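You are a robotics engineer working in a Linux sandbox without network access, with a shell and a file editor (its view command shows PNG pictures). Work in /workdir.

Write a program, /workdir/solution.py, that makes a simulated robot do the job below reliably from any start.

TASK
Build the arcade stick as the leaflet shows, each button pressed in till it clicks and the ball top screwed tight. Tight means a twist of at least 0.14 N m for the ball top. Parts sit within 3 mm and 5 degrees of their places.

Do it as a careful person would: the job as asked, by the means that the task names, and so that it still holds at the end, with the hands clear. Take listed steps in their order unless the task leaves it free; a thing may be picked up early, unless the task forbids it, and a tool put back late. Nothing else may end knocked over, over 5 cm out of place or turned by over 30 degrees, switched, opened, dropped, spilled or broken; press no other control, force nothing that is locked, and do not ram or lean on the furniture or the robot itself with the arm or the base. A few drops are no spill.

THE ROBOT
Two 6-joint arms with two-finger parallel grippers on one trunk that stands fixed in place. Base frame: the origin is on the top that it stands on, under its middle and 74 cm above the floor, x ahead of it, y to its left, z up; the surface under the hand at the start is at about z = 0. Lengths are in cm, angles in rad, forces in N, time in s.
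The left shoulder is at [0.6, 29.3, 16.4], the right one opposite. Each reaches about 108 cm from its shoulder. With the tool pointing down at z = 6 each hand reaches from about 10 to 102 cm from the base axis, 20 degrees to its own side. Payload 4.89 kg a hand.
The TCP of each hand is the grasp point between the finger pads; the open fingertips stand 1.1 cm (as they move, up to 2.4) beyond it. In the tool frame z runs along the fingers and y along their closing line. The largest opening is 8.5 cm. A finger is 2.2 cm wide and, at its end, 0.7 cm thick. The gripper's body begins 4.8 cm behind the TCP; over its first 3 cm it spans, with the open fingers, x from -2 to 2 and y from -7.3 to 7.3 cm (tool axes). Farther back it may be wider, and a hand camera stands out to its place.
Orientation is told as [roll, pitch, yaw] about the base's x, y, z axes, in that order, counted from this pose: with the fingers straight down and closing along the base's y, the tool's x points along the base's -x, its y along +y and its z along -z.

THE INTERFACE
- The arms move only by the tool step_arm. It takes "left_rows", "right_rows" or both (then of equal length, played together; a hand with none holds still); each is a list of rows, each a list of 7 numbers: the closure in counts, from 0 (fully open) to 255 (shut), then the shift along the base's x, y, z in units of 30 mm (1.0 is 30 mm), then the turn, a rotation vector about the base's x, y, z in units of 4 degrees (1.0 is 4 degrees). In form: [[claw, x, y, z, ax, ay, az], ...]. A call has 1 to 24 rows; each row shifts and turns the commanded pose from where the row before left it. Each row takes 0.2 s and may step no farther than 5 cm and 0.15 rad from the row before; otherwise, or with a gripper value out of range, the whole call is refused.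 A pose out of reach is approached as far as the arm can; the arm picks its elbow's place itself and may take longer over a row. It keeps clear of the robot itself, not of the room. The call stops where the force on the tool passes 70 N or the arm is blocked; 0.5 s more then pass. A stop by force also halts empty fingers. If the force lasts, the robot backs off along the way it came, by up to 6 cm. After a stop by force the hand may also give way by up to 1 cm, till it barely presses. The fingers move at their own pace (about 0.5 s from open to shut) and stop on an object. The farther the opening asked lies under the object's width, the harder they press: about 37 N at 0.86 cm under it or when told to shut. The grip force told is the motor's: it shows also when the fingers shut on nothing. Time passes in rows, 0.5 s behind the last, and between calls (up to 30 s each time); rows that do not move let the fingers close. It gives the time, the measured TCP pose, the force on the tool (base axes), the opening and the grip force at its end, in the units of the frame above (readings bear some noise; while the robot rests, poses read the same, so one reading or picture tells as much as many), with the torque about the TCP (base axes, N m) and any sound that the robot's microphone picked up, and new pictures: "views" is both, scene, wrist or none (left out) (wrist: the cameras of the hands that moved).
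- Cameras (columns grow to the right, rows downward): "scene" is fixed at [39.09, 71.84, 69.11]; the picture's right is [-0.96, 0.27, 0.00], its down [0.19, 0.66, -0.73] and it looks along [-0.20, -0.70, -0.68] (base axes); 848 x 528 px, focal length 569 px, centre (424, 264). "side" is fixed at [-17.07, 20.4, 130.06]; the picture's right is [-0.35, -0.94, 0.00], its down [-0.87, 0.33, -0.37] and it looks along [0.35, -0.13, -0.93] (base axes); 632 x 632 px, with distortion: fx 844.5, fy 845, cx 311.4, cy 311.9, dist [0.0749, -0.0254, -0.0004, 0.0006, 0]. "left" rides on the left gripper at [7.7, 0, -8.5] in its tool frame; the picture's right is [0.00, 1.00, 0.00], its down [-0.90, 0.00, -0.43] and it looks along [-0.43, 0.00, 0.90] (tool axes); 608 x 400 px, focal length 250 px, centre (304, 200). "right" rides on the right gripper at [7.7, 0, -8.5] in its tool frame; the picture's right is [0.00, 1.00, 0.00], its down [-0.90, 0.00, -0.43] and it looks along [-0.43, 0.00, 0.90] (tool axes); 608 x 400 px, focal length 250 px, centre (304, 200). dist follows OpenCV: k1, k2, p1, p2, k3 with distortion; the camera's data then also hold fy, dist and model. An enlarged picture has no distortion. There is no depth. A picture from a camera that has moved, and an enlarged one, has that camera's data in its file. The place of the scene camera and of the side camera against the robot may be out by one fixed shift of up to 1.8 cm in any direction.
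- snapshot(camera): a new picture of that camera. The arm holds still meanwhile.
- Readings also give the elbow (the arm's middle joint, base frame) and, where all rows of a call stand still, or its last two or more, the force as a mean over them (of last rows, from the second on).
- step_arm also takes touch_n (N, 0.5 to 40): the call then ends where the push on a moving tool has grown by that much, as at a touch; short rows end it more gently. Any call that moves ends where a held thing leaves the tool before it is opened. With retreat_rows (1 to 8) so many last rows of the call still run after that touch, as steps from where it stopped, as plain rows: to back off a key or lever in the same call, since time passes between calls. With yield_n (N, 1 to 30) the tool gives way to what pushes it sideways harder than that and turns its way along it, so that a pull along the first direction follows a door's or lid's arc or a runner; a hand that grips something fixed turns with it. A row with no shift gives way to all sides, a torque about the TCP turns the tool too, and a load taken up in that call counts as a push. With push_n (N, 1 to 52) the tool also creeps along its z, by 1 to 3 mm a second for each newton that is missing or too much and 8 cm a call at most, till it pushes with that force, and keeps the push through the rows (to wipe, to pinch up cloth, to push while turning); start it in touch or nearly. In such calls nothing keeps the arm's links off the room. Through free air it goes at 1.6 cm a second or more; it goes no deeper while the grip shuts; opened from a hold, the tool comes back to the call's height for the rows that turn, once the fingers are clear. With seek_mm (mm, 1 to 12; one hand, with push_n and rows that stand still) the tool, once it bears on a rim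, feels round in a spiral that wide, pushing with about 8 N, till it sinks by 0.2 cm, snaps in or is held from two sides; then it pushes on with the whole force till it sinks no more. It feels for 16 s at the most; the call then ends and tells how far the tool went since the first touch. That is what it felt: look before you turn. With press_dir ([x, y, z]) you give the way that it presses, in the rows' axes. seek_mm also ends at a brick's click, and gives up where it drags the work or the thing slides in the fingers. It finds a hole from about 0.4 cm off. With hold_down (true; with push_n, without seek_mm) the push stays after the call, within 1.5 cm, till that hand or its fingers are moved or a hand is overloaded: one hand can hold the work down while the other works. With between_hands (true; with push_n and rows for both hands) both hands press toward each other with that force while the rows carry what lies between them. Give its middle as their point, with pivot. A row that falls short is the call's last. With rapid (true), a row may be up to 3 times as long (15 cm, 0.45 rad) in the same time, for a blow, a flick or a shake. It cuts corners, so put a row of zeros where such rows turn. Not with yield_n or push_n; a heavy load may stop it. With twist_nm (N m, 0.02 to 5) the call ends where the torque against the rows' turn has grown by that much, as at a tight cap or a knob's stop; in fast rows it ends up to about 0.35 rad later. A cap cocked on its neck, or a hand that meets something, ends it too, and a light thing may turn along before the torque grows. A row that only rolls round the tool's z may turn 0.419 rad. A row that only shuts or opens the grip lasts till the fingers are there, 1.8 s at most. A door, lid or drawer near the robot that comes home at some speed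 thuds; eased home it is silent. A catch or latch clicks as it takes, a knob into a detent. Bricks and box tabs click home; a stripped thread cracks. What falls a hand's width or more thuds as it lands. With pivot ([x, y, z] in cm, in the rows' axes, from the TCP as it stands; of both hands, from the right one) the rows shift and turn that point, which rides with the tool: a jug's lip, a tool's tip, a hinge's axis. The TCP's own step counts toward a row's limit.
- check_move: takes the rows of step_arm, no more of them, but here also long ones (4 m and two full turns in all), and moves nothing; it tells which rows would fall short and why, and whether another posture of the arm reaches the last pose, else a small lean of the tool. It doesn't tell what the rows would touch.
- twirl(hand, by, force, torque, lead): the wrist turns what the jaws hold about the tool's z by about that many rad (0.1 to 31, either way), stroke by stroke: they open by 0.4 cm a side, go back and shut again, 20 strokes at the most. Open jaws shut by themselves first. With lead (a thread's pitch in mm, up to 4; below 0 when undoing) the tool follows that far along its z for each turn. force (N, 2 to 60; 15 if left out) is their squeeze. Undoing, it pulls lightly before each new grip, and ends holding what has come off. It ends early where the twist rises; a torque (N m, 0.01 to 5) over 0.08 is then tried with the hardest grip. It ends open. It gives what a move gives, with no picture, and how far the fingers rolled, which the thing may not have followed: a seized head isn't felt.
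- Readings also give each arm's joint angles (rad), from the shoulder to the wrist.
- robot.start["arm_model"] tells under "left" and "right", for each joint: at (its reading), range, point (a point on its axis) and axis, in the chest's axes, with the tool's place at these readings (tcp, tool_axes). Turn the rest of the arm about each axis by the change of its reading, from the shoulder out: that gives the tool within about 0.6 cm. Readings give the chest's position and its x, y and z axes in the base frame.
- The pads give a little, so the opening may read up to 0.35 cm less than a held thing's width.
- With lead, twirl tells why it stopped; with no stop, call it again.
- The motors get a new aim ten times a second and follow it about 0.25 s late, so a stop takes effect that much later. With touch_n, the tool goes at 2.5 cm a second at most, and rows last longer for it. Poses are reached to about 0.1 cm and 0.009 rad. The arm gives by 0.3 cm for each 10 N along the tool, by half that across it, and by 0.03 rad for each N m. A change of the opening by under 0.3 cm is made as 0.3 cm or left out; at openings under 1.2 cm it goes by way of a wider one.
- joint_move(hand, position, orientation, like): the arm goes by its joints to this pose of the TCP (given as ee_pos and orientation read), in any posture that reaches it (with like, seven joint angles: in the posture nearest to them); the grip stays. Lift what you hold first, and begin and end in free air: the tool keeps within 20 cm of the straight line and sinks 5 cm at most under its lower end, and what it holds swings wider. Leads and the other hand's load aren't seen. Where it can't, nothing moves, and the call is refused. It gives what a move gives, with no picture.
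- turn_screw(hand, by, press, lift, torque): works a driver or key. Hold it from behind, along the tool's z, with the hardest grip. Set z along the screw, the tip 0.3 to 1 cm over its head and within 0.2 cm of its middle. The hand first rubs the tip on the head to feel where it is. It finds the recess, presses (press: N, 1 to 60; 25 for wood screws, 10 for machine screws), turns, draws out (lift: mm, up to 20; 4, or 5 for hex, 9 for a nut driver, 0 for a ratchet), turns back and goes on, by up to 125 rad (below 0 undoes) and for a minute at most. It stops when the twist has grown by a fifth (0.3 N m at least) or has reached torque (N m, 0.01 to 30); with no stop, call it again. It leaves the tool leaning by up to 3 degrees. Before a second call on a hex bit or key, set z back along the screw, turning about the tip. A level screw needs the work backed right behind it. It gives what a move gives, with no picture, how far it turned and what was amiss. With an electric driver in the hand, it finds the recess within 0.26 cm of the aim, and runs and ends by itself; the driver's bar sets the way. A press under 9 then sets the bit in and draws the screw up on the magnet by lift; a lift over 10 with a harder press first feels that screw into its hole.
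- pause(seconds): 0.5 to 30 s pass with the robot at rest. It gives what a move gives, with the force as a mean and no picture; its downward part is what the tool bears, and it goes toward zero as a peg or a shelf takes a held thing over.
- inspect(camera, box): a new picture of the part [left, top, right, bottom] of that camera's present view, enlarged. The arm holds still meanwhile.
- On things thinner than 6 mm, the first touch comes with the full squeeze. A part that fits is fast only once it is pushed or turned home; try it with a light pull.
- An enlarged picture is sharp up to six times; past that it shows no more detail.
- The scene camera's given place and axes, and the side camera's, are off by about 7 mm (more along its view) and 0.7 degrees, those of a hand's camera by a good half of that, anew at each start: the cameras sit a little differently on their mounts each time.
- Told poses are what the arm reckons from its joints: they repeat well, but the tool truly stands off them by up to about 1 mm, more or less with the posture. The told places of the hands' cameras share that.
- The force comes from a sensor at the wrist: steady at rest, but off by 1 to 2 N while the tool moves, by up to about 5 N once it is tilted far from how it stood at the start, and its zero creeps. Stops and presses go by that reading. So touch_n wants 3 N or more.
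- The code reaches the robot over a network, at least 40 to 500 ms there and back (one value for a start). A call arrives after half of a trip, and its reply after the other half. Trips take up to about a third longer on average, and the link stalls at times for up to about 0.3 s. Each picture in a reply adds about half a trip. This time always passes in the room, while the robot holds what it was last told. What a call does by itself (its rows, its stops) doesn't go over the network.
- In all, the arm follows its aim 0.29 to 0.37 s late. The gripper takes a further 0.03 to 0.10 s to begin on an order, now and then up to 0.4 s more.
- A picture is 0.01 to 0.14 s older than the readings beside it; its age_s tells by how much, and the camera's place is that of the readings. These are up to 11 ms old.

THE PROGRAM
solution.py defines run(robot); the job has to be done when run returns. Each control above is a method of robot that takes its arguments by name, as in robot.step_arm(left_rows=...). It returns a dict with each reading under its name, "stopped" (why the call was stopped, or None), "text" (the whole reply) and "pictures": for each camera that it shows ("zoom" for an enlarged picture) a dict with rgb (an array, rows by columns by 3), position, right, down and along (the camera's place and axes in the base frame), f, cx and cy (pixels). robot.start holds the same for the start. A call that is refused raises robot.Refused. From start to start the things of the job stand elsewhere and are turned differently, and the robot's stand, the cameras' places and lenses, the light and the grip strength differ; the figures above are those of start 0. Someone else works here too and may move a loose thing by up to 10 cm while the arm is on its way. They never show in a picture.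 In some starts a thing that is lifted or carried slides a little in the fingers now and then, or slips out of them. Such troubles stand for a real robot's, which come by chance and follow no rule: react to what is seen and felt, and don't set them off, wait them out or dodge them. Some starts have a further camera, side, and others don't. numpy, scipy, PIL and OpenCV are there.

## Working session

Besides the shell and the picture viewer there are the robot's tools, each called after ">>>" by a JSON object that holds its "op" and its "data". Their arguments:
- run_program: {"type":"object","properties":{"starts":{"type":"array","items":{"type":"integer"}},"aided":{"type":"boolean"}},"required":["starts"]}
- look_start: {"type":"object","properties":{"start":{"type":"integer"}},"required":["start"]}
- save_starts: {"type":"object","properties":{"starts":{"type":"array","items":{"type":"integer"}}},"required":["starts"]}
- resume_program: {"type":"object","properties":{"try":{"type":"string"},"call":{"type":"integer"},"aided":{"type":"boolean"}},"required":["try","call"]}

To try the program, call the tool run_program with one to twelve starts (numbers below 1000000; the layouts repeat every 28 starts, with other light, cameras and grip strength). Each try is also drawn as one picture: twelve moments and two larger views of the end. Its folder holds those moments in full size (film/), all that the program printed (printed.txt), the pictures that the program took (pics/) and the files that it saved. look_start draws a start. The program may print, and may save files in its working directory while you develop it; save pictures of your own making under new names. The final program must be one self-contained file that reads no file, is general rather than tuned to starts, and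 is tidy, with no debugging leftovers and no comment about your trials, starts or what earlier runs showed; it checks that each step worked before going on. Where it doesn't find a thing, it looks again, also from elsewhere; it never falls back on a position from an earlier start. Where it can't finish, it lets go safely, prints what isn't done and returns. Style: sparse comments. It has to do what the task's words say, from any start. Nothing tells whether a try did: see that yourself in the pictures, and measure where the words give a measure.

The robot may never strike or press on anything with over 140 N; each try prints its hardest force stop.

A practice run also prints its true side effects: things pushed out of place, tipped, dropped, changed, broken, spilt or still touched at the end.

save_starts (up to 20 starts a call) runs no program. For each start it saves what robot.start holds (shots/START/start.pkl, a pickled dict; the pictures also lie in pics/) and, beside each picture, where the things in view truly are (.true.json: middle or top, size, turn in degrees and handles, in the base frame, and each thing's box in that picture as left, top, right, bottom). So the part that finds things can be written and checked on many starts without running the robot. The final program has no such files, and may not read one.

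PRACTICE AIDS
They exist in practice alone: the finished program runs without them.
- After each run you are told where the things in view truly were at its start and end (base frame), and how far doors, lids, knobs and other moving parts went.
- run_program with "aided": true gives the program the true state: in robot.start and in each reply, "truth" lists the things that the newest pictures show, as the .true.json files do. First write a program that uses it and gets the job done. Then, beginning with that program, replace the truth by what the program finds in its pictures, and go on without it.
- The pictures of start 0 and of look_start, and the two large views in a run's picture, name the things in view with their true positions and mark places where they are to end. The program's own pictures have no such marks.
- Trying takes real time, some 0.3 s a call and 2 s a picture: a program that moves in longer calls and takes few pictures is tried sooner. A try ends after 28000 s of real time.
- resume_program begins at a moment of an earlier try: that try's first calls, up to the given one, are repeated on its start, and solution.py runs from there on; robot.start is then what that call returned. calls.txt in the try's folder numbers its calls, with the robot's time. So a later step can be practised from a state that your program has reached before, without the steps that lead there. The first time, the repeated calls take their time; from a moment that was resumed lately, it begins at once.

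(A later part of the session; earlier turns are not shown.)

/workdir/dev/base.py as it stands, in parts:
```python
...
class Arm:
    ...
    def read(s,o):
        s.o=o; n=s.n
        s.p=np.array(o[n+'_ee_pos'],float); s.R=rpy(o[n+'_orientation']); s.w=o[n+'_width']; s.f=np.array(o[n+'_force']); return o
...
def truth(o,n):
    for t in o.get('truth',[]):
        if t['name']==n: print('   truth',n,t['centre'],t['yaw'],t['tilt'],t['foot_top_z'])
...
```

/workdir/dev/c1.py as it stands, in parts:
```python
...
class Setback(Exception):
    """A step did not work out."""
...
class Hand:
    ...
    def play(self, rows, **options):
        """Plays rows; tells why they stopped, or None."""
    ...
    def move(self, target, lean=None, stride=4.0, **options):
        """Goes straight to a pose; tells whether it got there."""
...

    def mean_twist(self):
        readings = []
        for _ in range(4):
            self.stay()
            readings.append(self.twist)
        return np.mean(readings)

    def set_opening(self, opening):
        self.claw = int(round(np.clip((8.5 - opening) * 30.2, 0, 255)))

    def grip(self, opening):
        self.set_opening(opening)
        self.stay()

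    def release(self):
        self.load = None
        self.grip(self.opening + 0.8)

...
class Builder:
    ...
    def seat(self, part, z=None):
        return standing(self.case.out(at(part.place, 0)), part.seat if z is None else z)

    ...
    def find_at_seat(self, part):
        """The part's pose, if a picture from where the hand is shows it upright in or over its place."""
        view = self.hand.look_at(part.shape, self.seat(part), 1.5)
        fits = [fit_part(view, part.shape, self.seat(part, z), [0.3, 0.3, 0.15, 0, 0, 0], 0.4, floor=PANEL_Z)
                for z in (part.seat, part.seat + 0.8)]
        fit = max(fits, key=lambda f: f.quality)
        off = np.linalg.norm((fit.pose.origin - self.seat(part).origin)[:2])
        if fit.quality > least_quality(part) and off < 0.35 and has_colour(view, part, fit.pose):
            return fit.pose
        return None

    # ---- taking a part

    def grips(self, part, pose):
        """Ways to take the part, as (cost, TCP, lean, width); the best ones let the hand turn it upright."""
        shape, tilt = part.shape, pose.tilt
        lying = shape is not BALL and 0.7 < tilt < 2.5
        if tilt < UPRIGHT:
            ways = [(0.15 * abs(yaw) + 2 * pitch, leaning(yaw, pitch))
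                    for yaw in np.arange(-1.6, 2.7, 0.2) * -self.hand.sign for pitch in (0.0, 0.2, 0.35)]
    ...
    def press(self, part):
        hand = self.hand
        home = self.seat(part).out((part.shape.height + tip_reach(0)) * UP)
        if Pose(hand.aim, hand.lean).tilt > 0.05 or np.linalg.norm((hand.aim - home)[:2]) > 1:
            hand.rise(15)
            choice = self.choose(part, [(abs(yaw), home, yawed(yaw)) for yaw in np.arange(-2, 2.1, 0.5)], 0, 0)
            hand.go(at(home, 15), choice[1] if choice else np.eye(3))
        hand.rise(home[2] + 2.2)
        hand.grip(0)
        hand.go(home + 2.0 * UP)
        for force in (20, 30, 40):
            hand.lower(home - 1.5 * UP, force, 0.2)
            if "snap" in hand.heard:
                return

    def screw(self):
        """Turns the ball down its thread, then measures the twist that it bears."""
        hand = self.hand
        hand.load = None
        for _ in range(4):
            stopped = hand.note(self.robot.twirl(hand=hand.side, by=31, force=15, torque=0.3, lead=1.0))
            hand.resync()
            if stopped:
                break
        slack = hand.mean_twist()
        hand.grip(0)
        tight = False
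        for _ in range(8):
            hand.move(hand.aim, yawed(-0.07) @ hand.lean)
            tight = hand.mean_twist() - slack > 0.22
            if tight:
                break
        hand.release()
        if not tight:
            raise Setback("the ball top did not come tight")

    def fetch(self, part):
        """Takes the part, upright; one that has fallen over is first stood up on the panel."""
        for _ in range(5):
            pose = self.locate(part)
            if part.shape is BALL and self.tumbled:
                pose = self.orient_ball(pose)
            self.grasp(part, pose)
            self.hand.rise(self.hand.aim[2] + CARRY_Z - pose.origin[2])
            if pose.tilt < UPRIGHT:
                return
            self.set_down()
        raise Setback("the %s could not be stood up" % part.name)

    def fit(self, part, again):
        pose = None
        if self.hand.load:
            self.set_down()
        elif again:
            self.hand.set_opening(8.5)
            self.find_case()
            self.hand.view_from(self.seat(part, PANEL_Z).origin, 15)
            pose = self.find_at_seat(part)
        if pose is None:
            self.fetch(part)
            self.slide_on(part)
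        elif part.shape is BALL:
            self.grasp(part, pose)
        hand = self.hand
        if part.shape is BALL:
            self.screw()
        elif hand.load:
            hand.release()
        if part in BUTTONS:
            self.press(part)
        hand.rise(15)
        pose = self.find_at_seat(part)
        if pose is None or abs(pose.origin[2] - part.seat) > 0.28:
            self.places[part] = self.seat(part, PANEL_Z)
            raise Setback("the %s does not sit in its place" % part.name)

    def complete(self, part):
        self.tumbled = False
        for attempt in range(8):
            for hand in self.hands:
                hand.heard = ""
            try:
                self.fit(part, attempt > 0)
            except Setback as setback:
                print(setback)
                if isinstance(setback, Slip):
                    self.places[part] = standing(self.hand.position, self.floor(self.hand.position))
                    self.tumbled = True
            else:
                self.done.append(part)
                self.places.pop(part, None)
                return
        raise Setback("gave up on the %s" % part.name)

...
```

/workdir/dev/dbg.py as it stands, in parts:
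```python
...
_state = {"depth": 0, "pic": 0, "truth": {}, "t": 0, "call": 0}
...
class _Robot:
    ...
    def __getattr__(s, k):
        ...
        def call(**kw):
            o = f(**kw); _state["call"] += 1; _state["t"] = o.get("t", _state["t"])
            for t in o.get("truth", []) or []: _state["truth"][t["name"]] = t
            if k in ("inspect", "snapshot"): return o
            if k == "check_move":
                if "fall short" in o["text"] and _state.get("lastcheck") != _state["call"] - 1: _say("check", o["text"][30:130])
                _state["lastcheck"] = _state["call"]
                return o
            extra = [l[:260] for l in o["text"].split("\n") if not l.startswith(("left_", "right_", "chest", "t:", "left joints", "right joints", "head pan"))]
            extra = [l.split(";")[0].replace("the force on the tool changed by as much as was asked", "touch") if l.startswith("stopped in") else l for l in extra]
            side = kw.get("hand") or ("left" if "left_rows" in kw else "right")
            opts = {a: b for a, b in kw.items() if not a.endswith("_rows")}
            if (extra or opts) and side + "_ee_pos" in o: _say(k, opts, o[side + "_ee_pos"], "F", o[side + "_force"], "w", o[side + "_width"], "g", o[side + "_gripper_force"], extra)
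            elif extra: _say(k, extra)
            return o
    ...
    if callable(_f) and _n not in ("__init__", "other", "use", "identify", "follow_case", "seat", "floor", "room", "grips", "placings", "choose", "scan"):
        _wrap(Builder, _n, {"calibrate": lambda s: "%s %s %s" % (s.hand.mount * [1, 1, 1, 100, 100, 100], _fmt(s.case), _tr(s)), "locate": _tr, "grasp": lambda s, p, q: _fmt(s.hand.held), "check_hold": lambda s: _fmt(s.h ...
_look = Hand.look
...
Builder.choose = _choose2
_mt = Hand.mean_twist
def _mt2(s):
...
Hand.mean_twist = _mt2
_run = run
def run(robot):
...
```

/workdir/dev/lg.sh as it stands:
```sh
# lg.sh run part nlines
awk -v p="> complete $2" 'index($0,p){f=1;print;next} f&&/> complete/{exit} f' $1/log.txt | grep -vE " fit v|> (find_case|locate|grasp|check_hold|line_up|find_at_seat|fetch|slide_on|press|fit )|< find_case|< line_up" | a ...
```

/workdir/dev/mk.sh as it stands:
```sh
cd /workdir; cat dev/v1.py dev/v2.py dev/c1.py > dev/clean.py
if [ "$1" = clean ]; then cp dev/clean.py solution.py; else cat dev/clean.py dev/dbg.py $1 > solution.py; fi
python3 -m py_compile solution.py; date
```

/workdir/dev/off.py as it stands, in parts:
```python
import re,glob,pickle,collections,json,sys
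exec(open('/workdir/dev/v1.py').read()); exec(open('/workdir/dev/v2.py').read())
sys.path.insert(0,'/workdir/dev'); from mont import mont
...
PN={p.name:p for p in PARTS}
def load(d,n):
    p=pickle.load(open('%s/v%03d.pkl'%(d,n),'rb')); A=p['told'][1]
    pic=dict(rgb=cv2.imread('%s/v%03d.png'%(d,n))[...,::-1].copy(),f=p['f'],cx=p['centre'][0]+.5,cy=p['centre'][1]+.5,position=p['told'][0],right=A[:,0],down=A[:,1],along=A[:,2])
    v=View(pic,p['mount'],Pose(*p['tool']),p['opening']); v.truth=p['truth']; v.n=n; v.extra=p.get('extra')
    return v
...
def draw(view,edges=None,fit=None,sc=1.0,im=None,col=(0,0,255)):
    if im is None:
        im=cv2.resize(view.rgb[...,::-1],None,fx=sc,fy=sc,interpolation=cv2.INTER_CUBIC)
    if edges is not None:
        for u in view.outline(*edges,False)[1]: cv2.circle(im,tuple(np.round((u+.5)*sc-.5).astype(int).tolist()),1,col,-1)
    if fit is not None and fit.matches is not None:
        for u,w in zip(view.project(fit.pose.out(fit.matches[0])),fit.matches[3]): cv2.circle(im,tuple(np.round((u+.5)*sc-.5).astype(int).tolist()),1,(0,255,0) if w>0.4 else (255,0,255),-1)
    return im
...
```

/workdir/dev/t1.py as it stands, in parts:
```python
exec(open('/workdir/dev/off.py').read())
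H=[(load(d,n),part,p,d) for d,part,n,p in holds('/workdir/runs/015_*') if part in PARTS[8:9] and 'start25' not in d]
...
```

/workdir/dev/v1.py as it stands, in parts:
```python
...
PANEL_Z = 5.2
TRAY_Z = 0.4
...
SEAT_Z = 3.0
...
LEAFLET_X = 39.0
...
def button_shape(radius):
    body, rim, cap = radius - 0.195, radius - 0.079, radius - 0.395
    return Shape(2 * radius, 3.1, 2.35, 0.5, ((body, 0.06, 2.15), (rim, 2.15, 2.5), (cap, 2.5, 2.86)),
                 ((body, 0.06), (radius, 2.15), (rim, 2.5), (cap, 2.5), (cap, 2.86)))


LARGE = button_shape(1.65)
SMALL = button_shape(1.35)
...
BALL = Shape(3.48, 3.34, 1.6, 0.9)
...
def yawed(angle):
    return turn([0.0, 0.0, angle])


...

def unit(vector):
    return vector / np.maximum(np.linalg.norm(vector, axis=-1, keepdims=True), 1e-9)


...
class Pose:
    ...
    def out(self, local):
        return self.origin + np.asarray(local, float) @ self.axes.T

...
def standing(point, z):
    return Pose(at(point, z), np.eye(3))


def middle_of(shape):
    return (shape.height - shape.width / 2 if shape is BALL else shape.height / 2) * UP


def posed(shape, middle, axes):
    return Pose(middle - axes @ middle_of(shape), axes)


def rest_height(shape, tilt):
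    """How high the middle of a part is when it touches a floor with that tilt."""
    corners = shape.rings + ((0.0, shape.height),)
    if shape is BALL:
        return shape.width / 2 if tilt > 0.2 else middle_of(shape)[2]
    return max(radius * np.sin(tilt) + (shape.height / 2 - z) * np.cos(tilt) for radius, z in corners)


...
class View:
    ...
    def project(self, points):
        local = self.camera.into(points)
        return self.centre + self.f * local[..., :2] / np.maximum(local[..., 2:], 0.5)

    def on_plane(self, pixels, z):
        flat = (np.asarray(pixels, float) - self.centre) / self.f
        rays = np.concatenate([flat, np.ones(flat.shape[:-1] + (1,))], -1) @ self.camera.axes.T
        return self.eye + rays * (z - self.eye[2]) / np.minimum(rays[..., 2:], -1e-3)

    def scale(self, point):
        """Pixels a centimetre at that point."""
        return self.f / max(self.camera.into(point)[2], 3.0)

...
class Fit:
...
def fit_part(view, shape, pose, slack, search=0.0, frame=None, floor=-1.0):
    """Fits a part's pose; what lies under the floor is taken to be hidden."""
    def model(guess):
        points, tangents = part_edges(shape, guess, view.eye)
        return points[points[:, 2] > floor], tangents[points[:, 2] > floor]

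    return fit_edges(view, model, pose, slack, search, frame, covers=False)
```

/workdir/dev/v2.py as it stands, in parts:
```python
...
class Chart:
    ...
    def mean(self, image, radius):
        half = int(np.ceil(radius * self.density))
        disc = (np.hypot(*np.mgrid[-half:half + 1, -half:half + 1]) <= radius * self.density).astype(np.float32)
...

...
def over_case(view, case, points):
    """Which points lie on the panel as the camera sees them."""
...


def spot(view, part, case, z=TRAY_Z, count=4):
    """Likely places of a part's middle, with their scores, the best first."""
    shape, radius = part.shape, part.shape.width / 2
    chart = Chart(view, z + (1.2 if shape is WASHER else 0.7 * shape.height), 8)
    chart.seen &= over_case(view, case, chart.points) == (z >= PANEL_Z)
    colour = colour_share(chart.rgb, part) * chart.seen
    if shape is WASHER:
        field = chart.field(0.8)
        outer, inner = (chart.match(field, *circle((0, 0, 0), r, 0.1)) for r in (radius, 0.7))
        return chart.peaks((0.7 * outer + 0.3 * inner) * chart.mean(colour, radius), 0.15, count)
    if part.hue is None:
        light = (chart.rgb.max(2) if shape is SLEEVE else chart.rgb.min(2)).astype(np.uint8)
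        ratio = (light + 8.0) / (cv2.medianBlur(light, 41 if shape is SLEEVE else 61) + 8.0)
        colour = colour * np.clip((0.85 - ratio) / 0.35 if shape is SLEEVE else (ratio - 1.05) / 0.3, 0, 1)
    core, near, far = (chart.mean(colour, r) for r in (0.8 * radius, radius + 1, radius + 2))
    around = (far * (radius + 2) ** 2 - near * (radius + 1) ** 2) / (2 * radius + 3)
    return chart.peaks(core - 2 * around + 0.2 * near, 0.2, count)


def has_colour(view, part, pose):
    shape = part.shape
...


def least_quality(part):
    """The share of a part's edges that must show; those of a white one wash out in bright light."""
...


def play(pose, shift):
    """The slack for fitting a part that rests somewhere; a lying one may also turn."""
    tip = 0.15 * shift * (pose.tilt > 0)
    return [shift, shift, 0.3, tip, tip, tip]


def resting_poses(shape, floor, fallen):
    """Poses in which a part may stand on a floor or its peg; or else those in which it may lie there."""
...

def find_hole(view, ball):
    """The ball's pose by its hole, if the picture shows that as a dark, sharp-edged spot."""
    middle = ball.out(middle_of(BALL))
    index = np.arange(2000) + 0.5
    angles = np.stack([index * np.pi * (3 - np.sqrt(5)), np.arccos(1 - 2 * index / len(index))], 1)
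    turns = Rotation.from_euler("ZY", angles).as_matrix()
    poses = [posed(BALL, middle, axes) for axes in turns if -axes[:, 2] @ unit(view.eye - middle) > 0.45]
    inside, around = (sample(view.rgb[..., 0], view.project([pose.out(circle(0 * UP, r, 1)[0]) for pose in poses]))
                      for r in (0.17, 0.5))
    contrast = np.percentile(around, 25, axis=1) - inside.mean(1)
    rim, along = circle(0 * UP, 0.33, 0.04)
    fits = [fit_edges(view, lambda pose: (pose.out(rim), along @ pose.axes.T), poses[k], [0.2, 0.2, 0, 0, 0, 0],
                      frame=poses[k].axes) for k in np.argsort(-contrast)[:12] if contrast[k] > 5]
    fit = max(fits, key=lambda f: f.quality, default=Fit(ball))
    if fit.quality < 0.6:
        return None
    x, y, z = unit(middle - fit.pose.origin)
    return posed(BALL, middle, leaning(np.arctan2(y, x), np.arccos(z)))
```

```bash
cd /workdir && python3 - <<'E'
s=open('dev/c1.py').read()
a=s.index("    def mean_twist(self):"); b=s.index("    def set_opening(self, opening):")
s=s[:a]+s[b:]
a=s.index("        slack = hand.mean_twist()"); b=s.index("    def fetch(self, part):")
s=s[:a]+'''        hand.grip(0)
        for _ in range(6):
            hand.move(hand.aim, yawed(-0.07) @ hand.lean)
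            twist = hand.twist
            if twist > 0.25:
                break
        hand.release()
        if twist <= 0.25:
            raise Setback("the ball top did not come tight")

'''+s[b:]
a=s.index("        fits = [fit_part(view, part.shape, self.seat(part, z), [0.3"); b=s.index("    # ---- taking a part")
s=s[:a]+'''        for z in (part.seat, part.seat + 0.75):
            fit = fit_part(view, part.shape, self.seat(part, z), [0.3, 0.3, 0.08, 0, 0, 0], 0.4, floor=PANEL_Z)
            off = np.linalg.norm((fit.pose.origin - self.seat(part).origin)[:2])
            if fit.quality > least_quality(part) and off < 0.4 and has_colour(view, part, fit.pose):
                return fit.pose
        return None

'''+s[b:]
s=s.replace("abs(pose.origin[2] - part.seat) > 0.28","abs(pose.origin[2] - part.seat) > 0.3")
s=s.replace('''        for attempt in range(8):
            for hand in self.hands:
                hand.heard = ""
''','''        for hand in self.hands:
            hand.heard = ""
        for attempt in range(8):
''')
open('dev/c1.py','w').write(s)
s=open('dev/v2.py').read()
s=s.replace("    chart.seen &= over_case(view, case, chart.points) == (z >= PANEL_Z)\n","    chart.seen &= (over_case(view, case, chart.points) == (z >= PANEL_Z)) & (chart.points[..., 0] < LEAFLET_X + 1)\n")
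open('dev/v2.py','w').write(s)
s=open('dev/dbg.py').read()
a=s.index("_mt = Hand.mean_twist"); b=s.index("_run = run")
s=s[:a]+s[b:]
s=s.replace('"find_at_seat": _tr}','"find_at_seat": _tr, "screw": lambda s: "twist %.2f" % _state.get("tw", 0)}')
s=s.replace('''            if k in ("inspect", "snapshot"): return o''','''            if k in ("inspect", "snapshot"): return o
            if k == "step_arm" and kw.get("right_rows", kw.get("left_rows"))[0][0] == 255: _state["tw"] = o[("right" if "right_rows" in kw else "left") + "_torque"][2]''')
open('dev/dbg.py','w').write(s)
E
cat > /tmp/t.py <<'E'
exec(open('/workdir/dev/off.py').read())
# collect close views of fallen parts
data=[]
for d in sorted(glob.glob('/workdir/runs/018_*')):
    seen=set()
    for f in sorted(glob.glob(d+'/v*.pkl')):
        n=int(f[-7:-4]); p=pickle.load(open(f,'rb'))
        if p['f']<600: continue
        v=None
        for name,t in p['truth'].items():
            if name in PN and name!='ball top' and t['tilt']>10 and t['centre'][2]<7.5:
                v=v or load(d,n); u=v.project(np.array(t['centre'],float))
                if np.abs(u-v.centre).max()<100:
                    key=(name,tuple(np.round(t['centre'])),tuple(np.round(v.eye/3)))
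                    if key not in seen: seen.add(key); data.append((d,n,name))
pickle.dump(data,open('/tmp/fallen.pkl','wb')); print(len(data),collections.Counter((d[-2:],x) for d,n,x in data))
E
python3 /tmp/t.py
cat > /tmp/t2.py <<'E'
exec(open('/workdir/dev/off.py').read())
data=pickle.load(open('/tmp/fallen.pkl','rb')); ims=[]; cnt=collections.Counter()
for d,n,name in data:
    cnt[d,name]+=1
    if cnt[d,name]>3: continue
    v=load(d,n); t=v.truth[name]; c=np.array(t['centre'],float); shape=PN[name].shape; floor=PANEL_Z if c[2]>5 else TRAY_Z
    fits=[]
    for pose in resting_poses(shape,floor,False)+resting_poses(shape,floor,True):
        ce=pose.out(middle_of(shape)); pose=Pose(pose.origin+v.on_plane(v.project(c),ce[2])-ce,pose.axes)
        fits.append(fit_part(v,shape,pose,play(pose,1.0),1.2,floor=floor-.6))
    fits.sort(key=lambda f:-f.quality); f=fits[0]
    im=draw(v,fit=f); u=v.project(c).astype(int); h=int(v.scale(c)*2.7); im=cv2.copyMakeBorder(im,h,h,h,h,0)[u[1]:u[1]+2*h,u[0]:u[0]+2*h]; im=cv2.resize(im,(240,240))
    cv2.putText(im,'%s:%d t%d/%d q%.2f'%(d[-2:],n,t['tilt'],np.degrees(f.pose.tilt),f.quality),(2,14),0,0.5,(0,255,255),1); ims.append(im)
ims+=[ims[0]*0]*(-len(ims)%6)
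cv2.imwrite('view/m.png',np.vstack([np.hstack(ims[i:i+6]) for i in range(0,len(ims),6)]))
E
python3 /tmp/t2.py
```

```text
20 Counter({('32', 'small white button'): 7, ('45', 'small white button'): 5, ('45', 'dust washer'): 3, ('45', 'large red button'): 3, ('32', 'large blue button'): 2})
```

View /workdir/view/m.png

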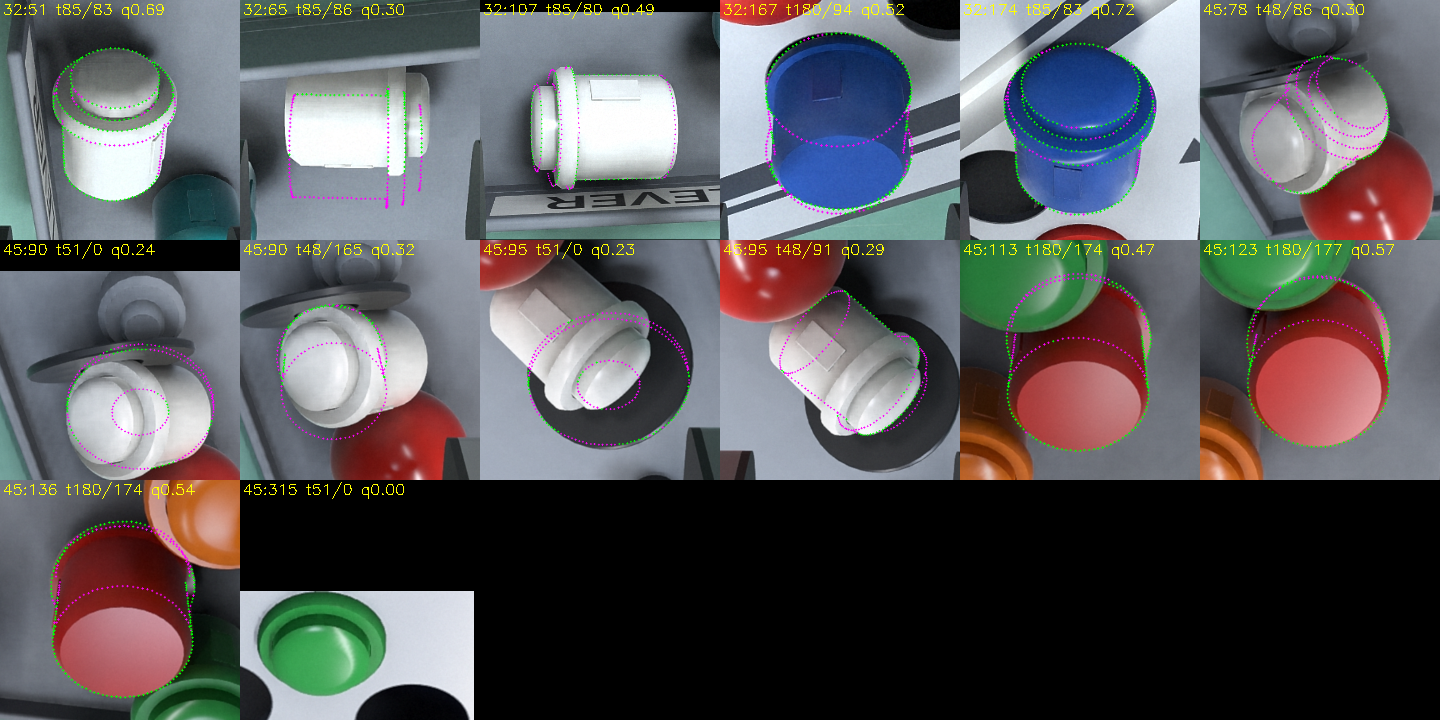

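```bash
cd /workdir && W=230 sh dev/lg.sh runs/018_start32 "shaft" 28 8 | grep -v at_seat| cut -c1-200; awk '$1>=1458 && $1<=1463' runs/018_start32/log.txt | sed 's/  */ /g' | cut -c1-220; sed -n '1460,1464p' runs/018_start32/calls.txt | cut -c1-300; W=230 sh dev/lg.sh runs/018_start45 "ball" 16 8 | grep -E "check|locate"
```

```text
447 495 < locate P([19.91 40.12 1.04] ax[-0.978, 0.206, 0.033] yaw165.0) TRUE [18.5, 40.5, 0.6] tilt 90 z[-0.2, 1.5] yaw -102.0
448 495 check ow 1, 2 (row 1: the arm would meet the other arm; short by 5.0 cm and 0.157 rad; no clear posture re
456 495 choose [18.41 40.43 3.07] rpy [ 0. -0.15 2.93] room 4.15 wrist z 27
461 509 {'touch_n': 5.0} [18.31, 40.53, 7.27] F [0.4, 0.0, 0.8] w 2.12 g 0.0 ['right hand out of reach, approached as far as the arm can: row 3 (row 3: the arm would meet the other arm; short by 0.4 c
461 509 SETBACK the fingers met something beside the shaft sleeve
478 521 < locate P([47.29 -0.25 1.05] ax[-0.297, -0.95, 0.095] yaw-108.5) TRUE [18.5, 40.5, 0.6] tilt 90 z[-0.2, 1.5] yaw -102.0
484 536 SETBACK the shaft sleeve is out of reach
498 542 < locate P([46. 4.52 0.99] ax[-0.382, 0.92, 0.09] yaw112.2) TRUE [18.5, 40.5, 0.6] tilt 90 z[-0.2, 1.5] yaw -102.0
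504 555 SETBACK the shaft sleeve is out of reach
517 562 < locate P([46.31 -4.76 0.48] ax[0.059, 0.994, -0.088] yaw-91.6) TRUE [18.5, 40.5, 0.6] tilt 90 z[-0.2, 1.5] yaw -102.0
523 575 SETBACK the shaft sleeve is out of reach
538 582 < locate P([45.75 2.97 1.23] ax[-0.038, 0.997, 0.069] yaw91.2) TRUE [18.5, 40.5, 0.6] tilt 90 z[-0.2, 1.5] yaw -102.0
544 596 SETBACK the shaft sleeve is out of reach
558 602 < locate P([47.57 -2.57 1.12] ax[-0.38, -0.925, 0.007] yaw-112.3) TRUE [18.5, 40.5, 0.6] tilt 90 z[-0.2, 1.5] yaw -102.0
564 616 SETBACK the shaft sleeve is out of reach
1458 1359 step_arm {'push_n': 8, 'seek_mm': 3, 'press_dir': [0, 0, -1]} [26.12, 15.52, 11.37] F [1.7, 2.0, 9.1] w 3.43 g 40.1 ['the right tool went since the first touch: [0.1, -0.28, -0.01]']
1458 1359 SETBACK the ball top would not go into place
1458 1359 SETBACK the ball top would not go into place
1458 1359 > fit ball top
1458 1359 > set_down
1460 1360 choose [31.39 15.93 7.33] rpy [-0. 1.2 1.4] room 0.15 wrist z 16
1461 1365 step_arm {} [31.01, 15.71, 16.89] F [-3.2, 4.5, -4.3] w 3.43 g 39.8 ['right hand out of reach, approached as far as the arm can: row 18 (row 18: joint 3 at its end (1 is at the shoulder); short by 0.3 cm and 0.
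1462 1366 step_arm {} [30.95, 15.61, 16.9] F [-3.0, 3.9, -4.3] w 3.43 g 40.2 ['right hand out of reach, approached as far as the arm can: row 1 (row 1: joint 3 at its end (1 is at the shoulder); short by 0.5 cm and 0.07 
1462 1366 SETBACK the right arm was held up on its way
1462 1366 SETBACK the right arm was held up on its way
1462 1366 > fit ball top
1462 1366 > set_down
1463 1366 check ow 1 (row 1: joint 3 at its end (1 is at the shoulder); short by 1.0 cm and 0.035 rad; another postu
1460 1360.8 s check_move
1461 1365.3 s step_arm
1462 1366.3 s step_arm
1463 1366.8 s check_move
1464 1366.9 s check_move
1407 1237 < locate P([ 6.43 32.75 0.29] ax[-0.0, 0.0, 1.0] yaw0.0) TRUE [6.5, 32.8, 1.7] tilt 38 z[-0.8, 4.2] yaw -103.0
1417 1253 check ow 1, 2, 3 (row 1: the arm would meet the other arm; short by 5.6 cm and 0.803 rad; no clear posture
```

```bash
cd /workdir && awk '$1>=1543 && $1<=1551' runs/018_start32/log.txt | sed 's/  */ /g' | cut -c1-200; grep -h "touch_n': 3.0" runs/018_*/log.txt | sed 's/  */ /g' | cut -c1-110 | head
```

```text
1543 1500 > set_down
1545 1502 choose [31.49 16.1 7.42] rpy [-0. 1.2 1.4] room 0.24 wrist z 16
1546 1507 step_arm {} [31.32, 15.81, 16.95] F [-3.5, 4.3, -4.9] w 3.43 g 39.5 ['right hand out of reach, approached as far as the arm can: row 20 (row 20: joint 3 at its end (1 is at the shoulder); sh
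1547 1508 step_arm {} [31.24, 15.78, 16.94] F [-3.4, 4.0, -4.6] w 3.43 g 39.1 ['right hand out of reach, approached as far as the arm can: row 1 (row 1: joint 3 at its end (1 is at the shoulder); shor
1549 1511 step_arm {'touch_n': 3.0} [31.45, 16.08, 9.97] F [-3.5, 4.4, -1.7] w 3.43 g 39.6 ['stopped in row 3 (right hand): touch']
1551 1513 step_arm {} [31.49, 15.95, 16.08] F [-3.1, 3.7, -4.7] w 4.23 g 0.0 ['right hand out of reach, approached as far as the arm can: row 4 (row 4: joint 3 at its end (1 is at the shoulder); short
1551 1513 < set_down None P([31.34 15.3 7.92] ax[-0.044, -0.292, 0.955] yaw-98.5)
1551 1513 > locate ball top
186 189 step_arm {'touch_n': 3.0} [31.79, 14.91, 8.54] F [0.6, 0.6, 1.4] w 3.16 g 43.8 ['stopped in row 21 (ri
360 403 step_arm {'touch_n': 3.0} [23.44, 10.49, 7.76] F [2.8, 3.0, 3.9] w 2.92 g 26.1 ['stopped in row 22 (ri
384 436 step_arm {'touch_n': 3.0} [23.45, 10.44, 8.23] F [2.7, 2.8, 3.7] w 3.28 g 42.8 ['stopped in row 23 (ri
1469 1378 step_arm {'touch_n': 3.0} [22.74, 10.63, 7.34] F [1.9, 2.2, 4.7] w 3.43 g 40.1 ['stopped in row 22 (
1527 1478 step_arm {'touch_n': 3.0} [23.18, 10.75, 7.61] F [3.2, 2.4, 3.2] w 3.37 g 39.1 ['stopped in row 23 (
1549 1511 step_arm {'touch_n': 3.0} [31.45, 16.08, 9.97] F [-3.5, 4.4, -1.7] w 3.43 g 39.6 ['stopped in row 3 
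1583 1562 step_arm {'touch_n': 3.0} [22.79, 10.41, 7.57] F [3.0, 2.6, 3.6] w 3.4 g 38.8 ['stopped in row 21 (r
1648 1667 step_arm {'touch_n': 3.0} [31.1, 16.17, 7.44] F [-4.1, 3.2, -4.1] w 3.43 g 38.7 ['stopped in row 24 
1708 1775 step_arm {'touch_n': 3.0} [22.92, 10.44, 7.47] F [2.6, 2.6, 2.9] w 3.43 g 39.0 ['stopped in row 23 (
```

```bash
cd /workdir && python3 - <<'E'
s=open('dev/v1.py').read()
s=s.replace("((body, 0.06), (radius, 2.15),","((body - 0.13, 0.0), (body, 0.06), (radius, 2.15),")
s=s.replace('''def unit(vector):''','''def all_leans(count):
    """Turns that spread an axis evenly over all directions."""
    index = np.arange(count) + 0.5
    angles = np.stack([index * np.pi * (3 - np.sqrt(5)), np.arccos(1 - 2 * index / count)], 1)
    return Rotation.from_euler("ZY", angles).as_matrix()


def unit(vector):''')
s=s.replace('''    corners = shape.rings + ((0.0, shape.height),)
    if shape is BALL:
        return shape.width / 2 if tilt > 0.2 else middle_of(shape)[2]
''','''    if shape is BALL:
        return shape.width / 2 if tilt > 0.2 else middle_of(shape)[2]
    corners = shape.rings + ((0.0, shape.height),)
''')
open('dev/v1.py','w').write(s)

s=open('dev/v2.py').read()
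a=s.index("def play("); b=s.index("def find_hole")
s=s[:a]+'''def fit_standing(view, shape, middle, heights):
    """The best fit of an upright part that is seen about that point, with its foot at one of the heights."""
    fits = []
    for z in heights:
        pose = standing(view.on_plane(view.project(middle), z + middle_of(shape)[2]), z)
        fits.append(fit_part(view, shape, pose, [1, 1, 0.3, 0, 0, 0], 1.2, floor=PANEL_Z * (z == SEAT_Z)))
    return max(fits, key=lambda fit: fit.quality)


def fit_fallen(view, shape, middle, floor):
    """The best fit of a part that is seen about that point and may lie or lean in any way."""
    fits = []
    for axes in all_leans(80)[:80 if shape in (SMALL, LARGE) else 44]:
        z = floor + rest_height(shape, Pose(middle, axes).tilt)
        pose = posed(shape, view.on_plane(view.project(middle), z), axes)
        fits.append(fit_part(view, shape, pose, [1, 1, 0.3, 0.3, 0.3, 0.3], 1.0))
    return max(fits, key=lambda fit: fit.quality * min(fit.count, 150))


def fit_all_round(views, shape, pose):
    """Fits a pose to pictures from several sides in turn; its quality is that of the better half."""
    for search in (0.6, 0.0, 0.0):
        qualities = []
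        for view in views:
            fit = fit_part(view, shape, pose, [0.3, 0.3, 0.02, 0.1, 0.1, 0.1], search, view.camera.axes)
            pose = fit.pose if fit.quality > 0.3 else pose
            qualities.append(fit.quality)
    return Fit(pose, float(np.mean(sorted(qualities)[1:])))


'''+s[b:]
s=s.replace('''    index = np.arange(2000) + 0.5
    angles = np.stack([index * np.pi * (3 - np.sqrt(5)), np.arccos(1 - 2 * index / len(index))], 1)
    turns = Rotation.from_euler("ZY", angles).as_matrix()
    poses = [posed(BALL, middle, axes) for axes in turns if''','''    poses = [posed(BALL, middle, axes) for axes in all_leans(2000) if''')
open('dev/v2.py','w').write(s)
E
cat > /tmp/t2.py <<'E'
exec(open('/workdir/dev/off.py').read())
import time
data=pickle.load(open('/tmp/fallen.pkl','rb')); ims=[]; cnt=collections.Counter()
data+=[('/workdir/runs/018_start32',271,'dust washer')]
for d,n,name in data:
    cnt[d,name]+=1
    if cnt[d,name]>4: continue
    v=load(d,n); t=v.truth[name]; c=np.array(t['centre'],float); shape=PN[name].shape; floor=PANEL_Z if c[2]>5 else TRAY_Z
    t0=time.time(); f=fit_fallen(v,shape,c+[0.2,-0.2,0],floor); dt=time.time()-t0
    im=draw(v,fit=f); u=v.project(c).astype(int); h=int(v.scale(c)*2.7); im=cv2.copyMakeBorder(im,h,h,h,h,0)[u[1]:u[1]+2*h,u[0]:u[0]+2*h]; im=cv2.resize(im,(240,240))
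    cv2.putText(im,'%s:%d t%d/%d q%.2f %.0fs'%(d[-2:],n,t['tilt'],np.degrees(f.pose.tilt),f.quality,dt),(2,14),0,0.5,(0,255,255),1); ims.append(im)
ims+=[ims[0]*0]*(-len(ims)%6)
cv2.imwrite('view/m.png',np.vstack([np.hstack(ims[i:i+6]) for i in range(0,len(ims),6)]))
E
python3 /tmp/t2.py
```

```text
(no output)
```

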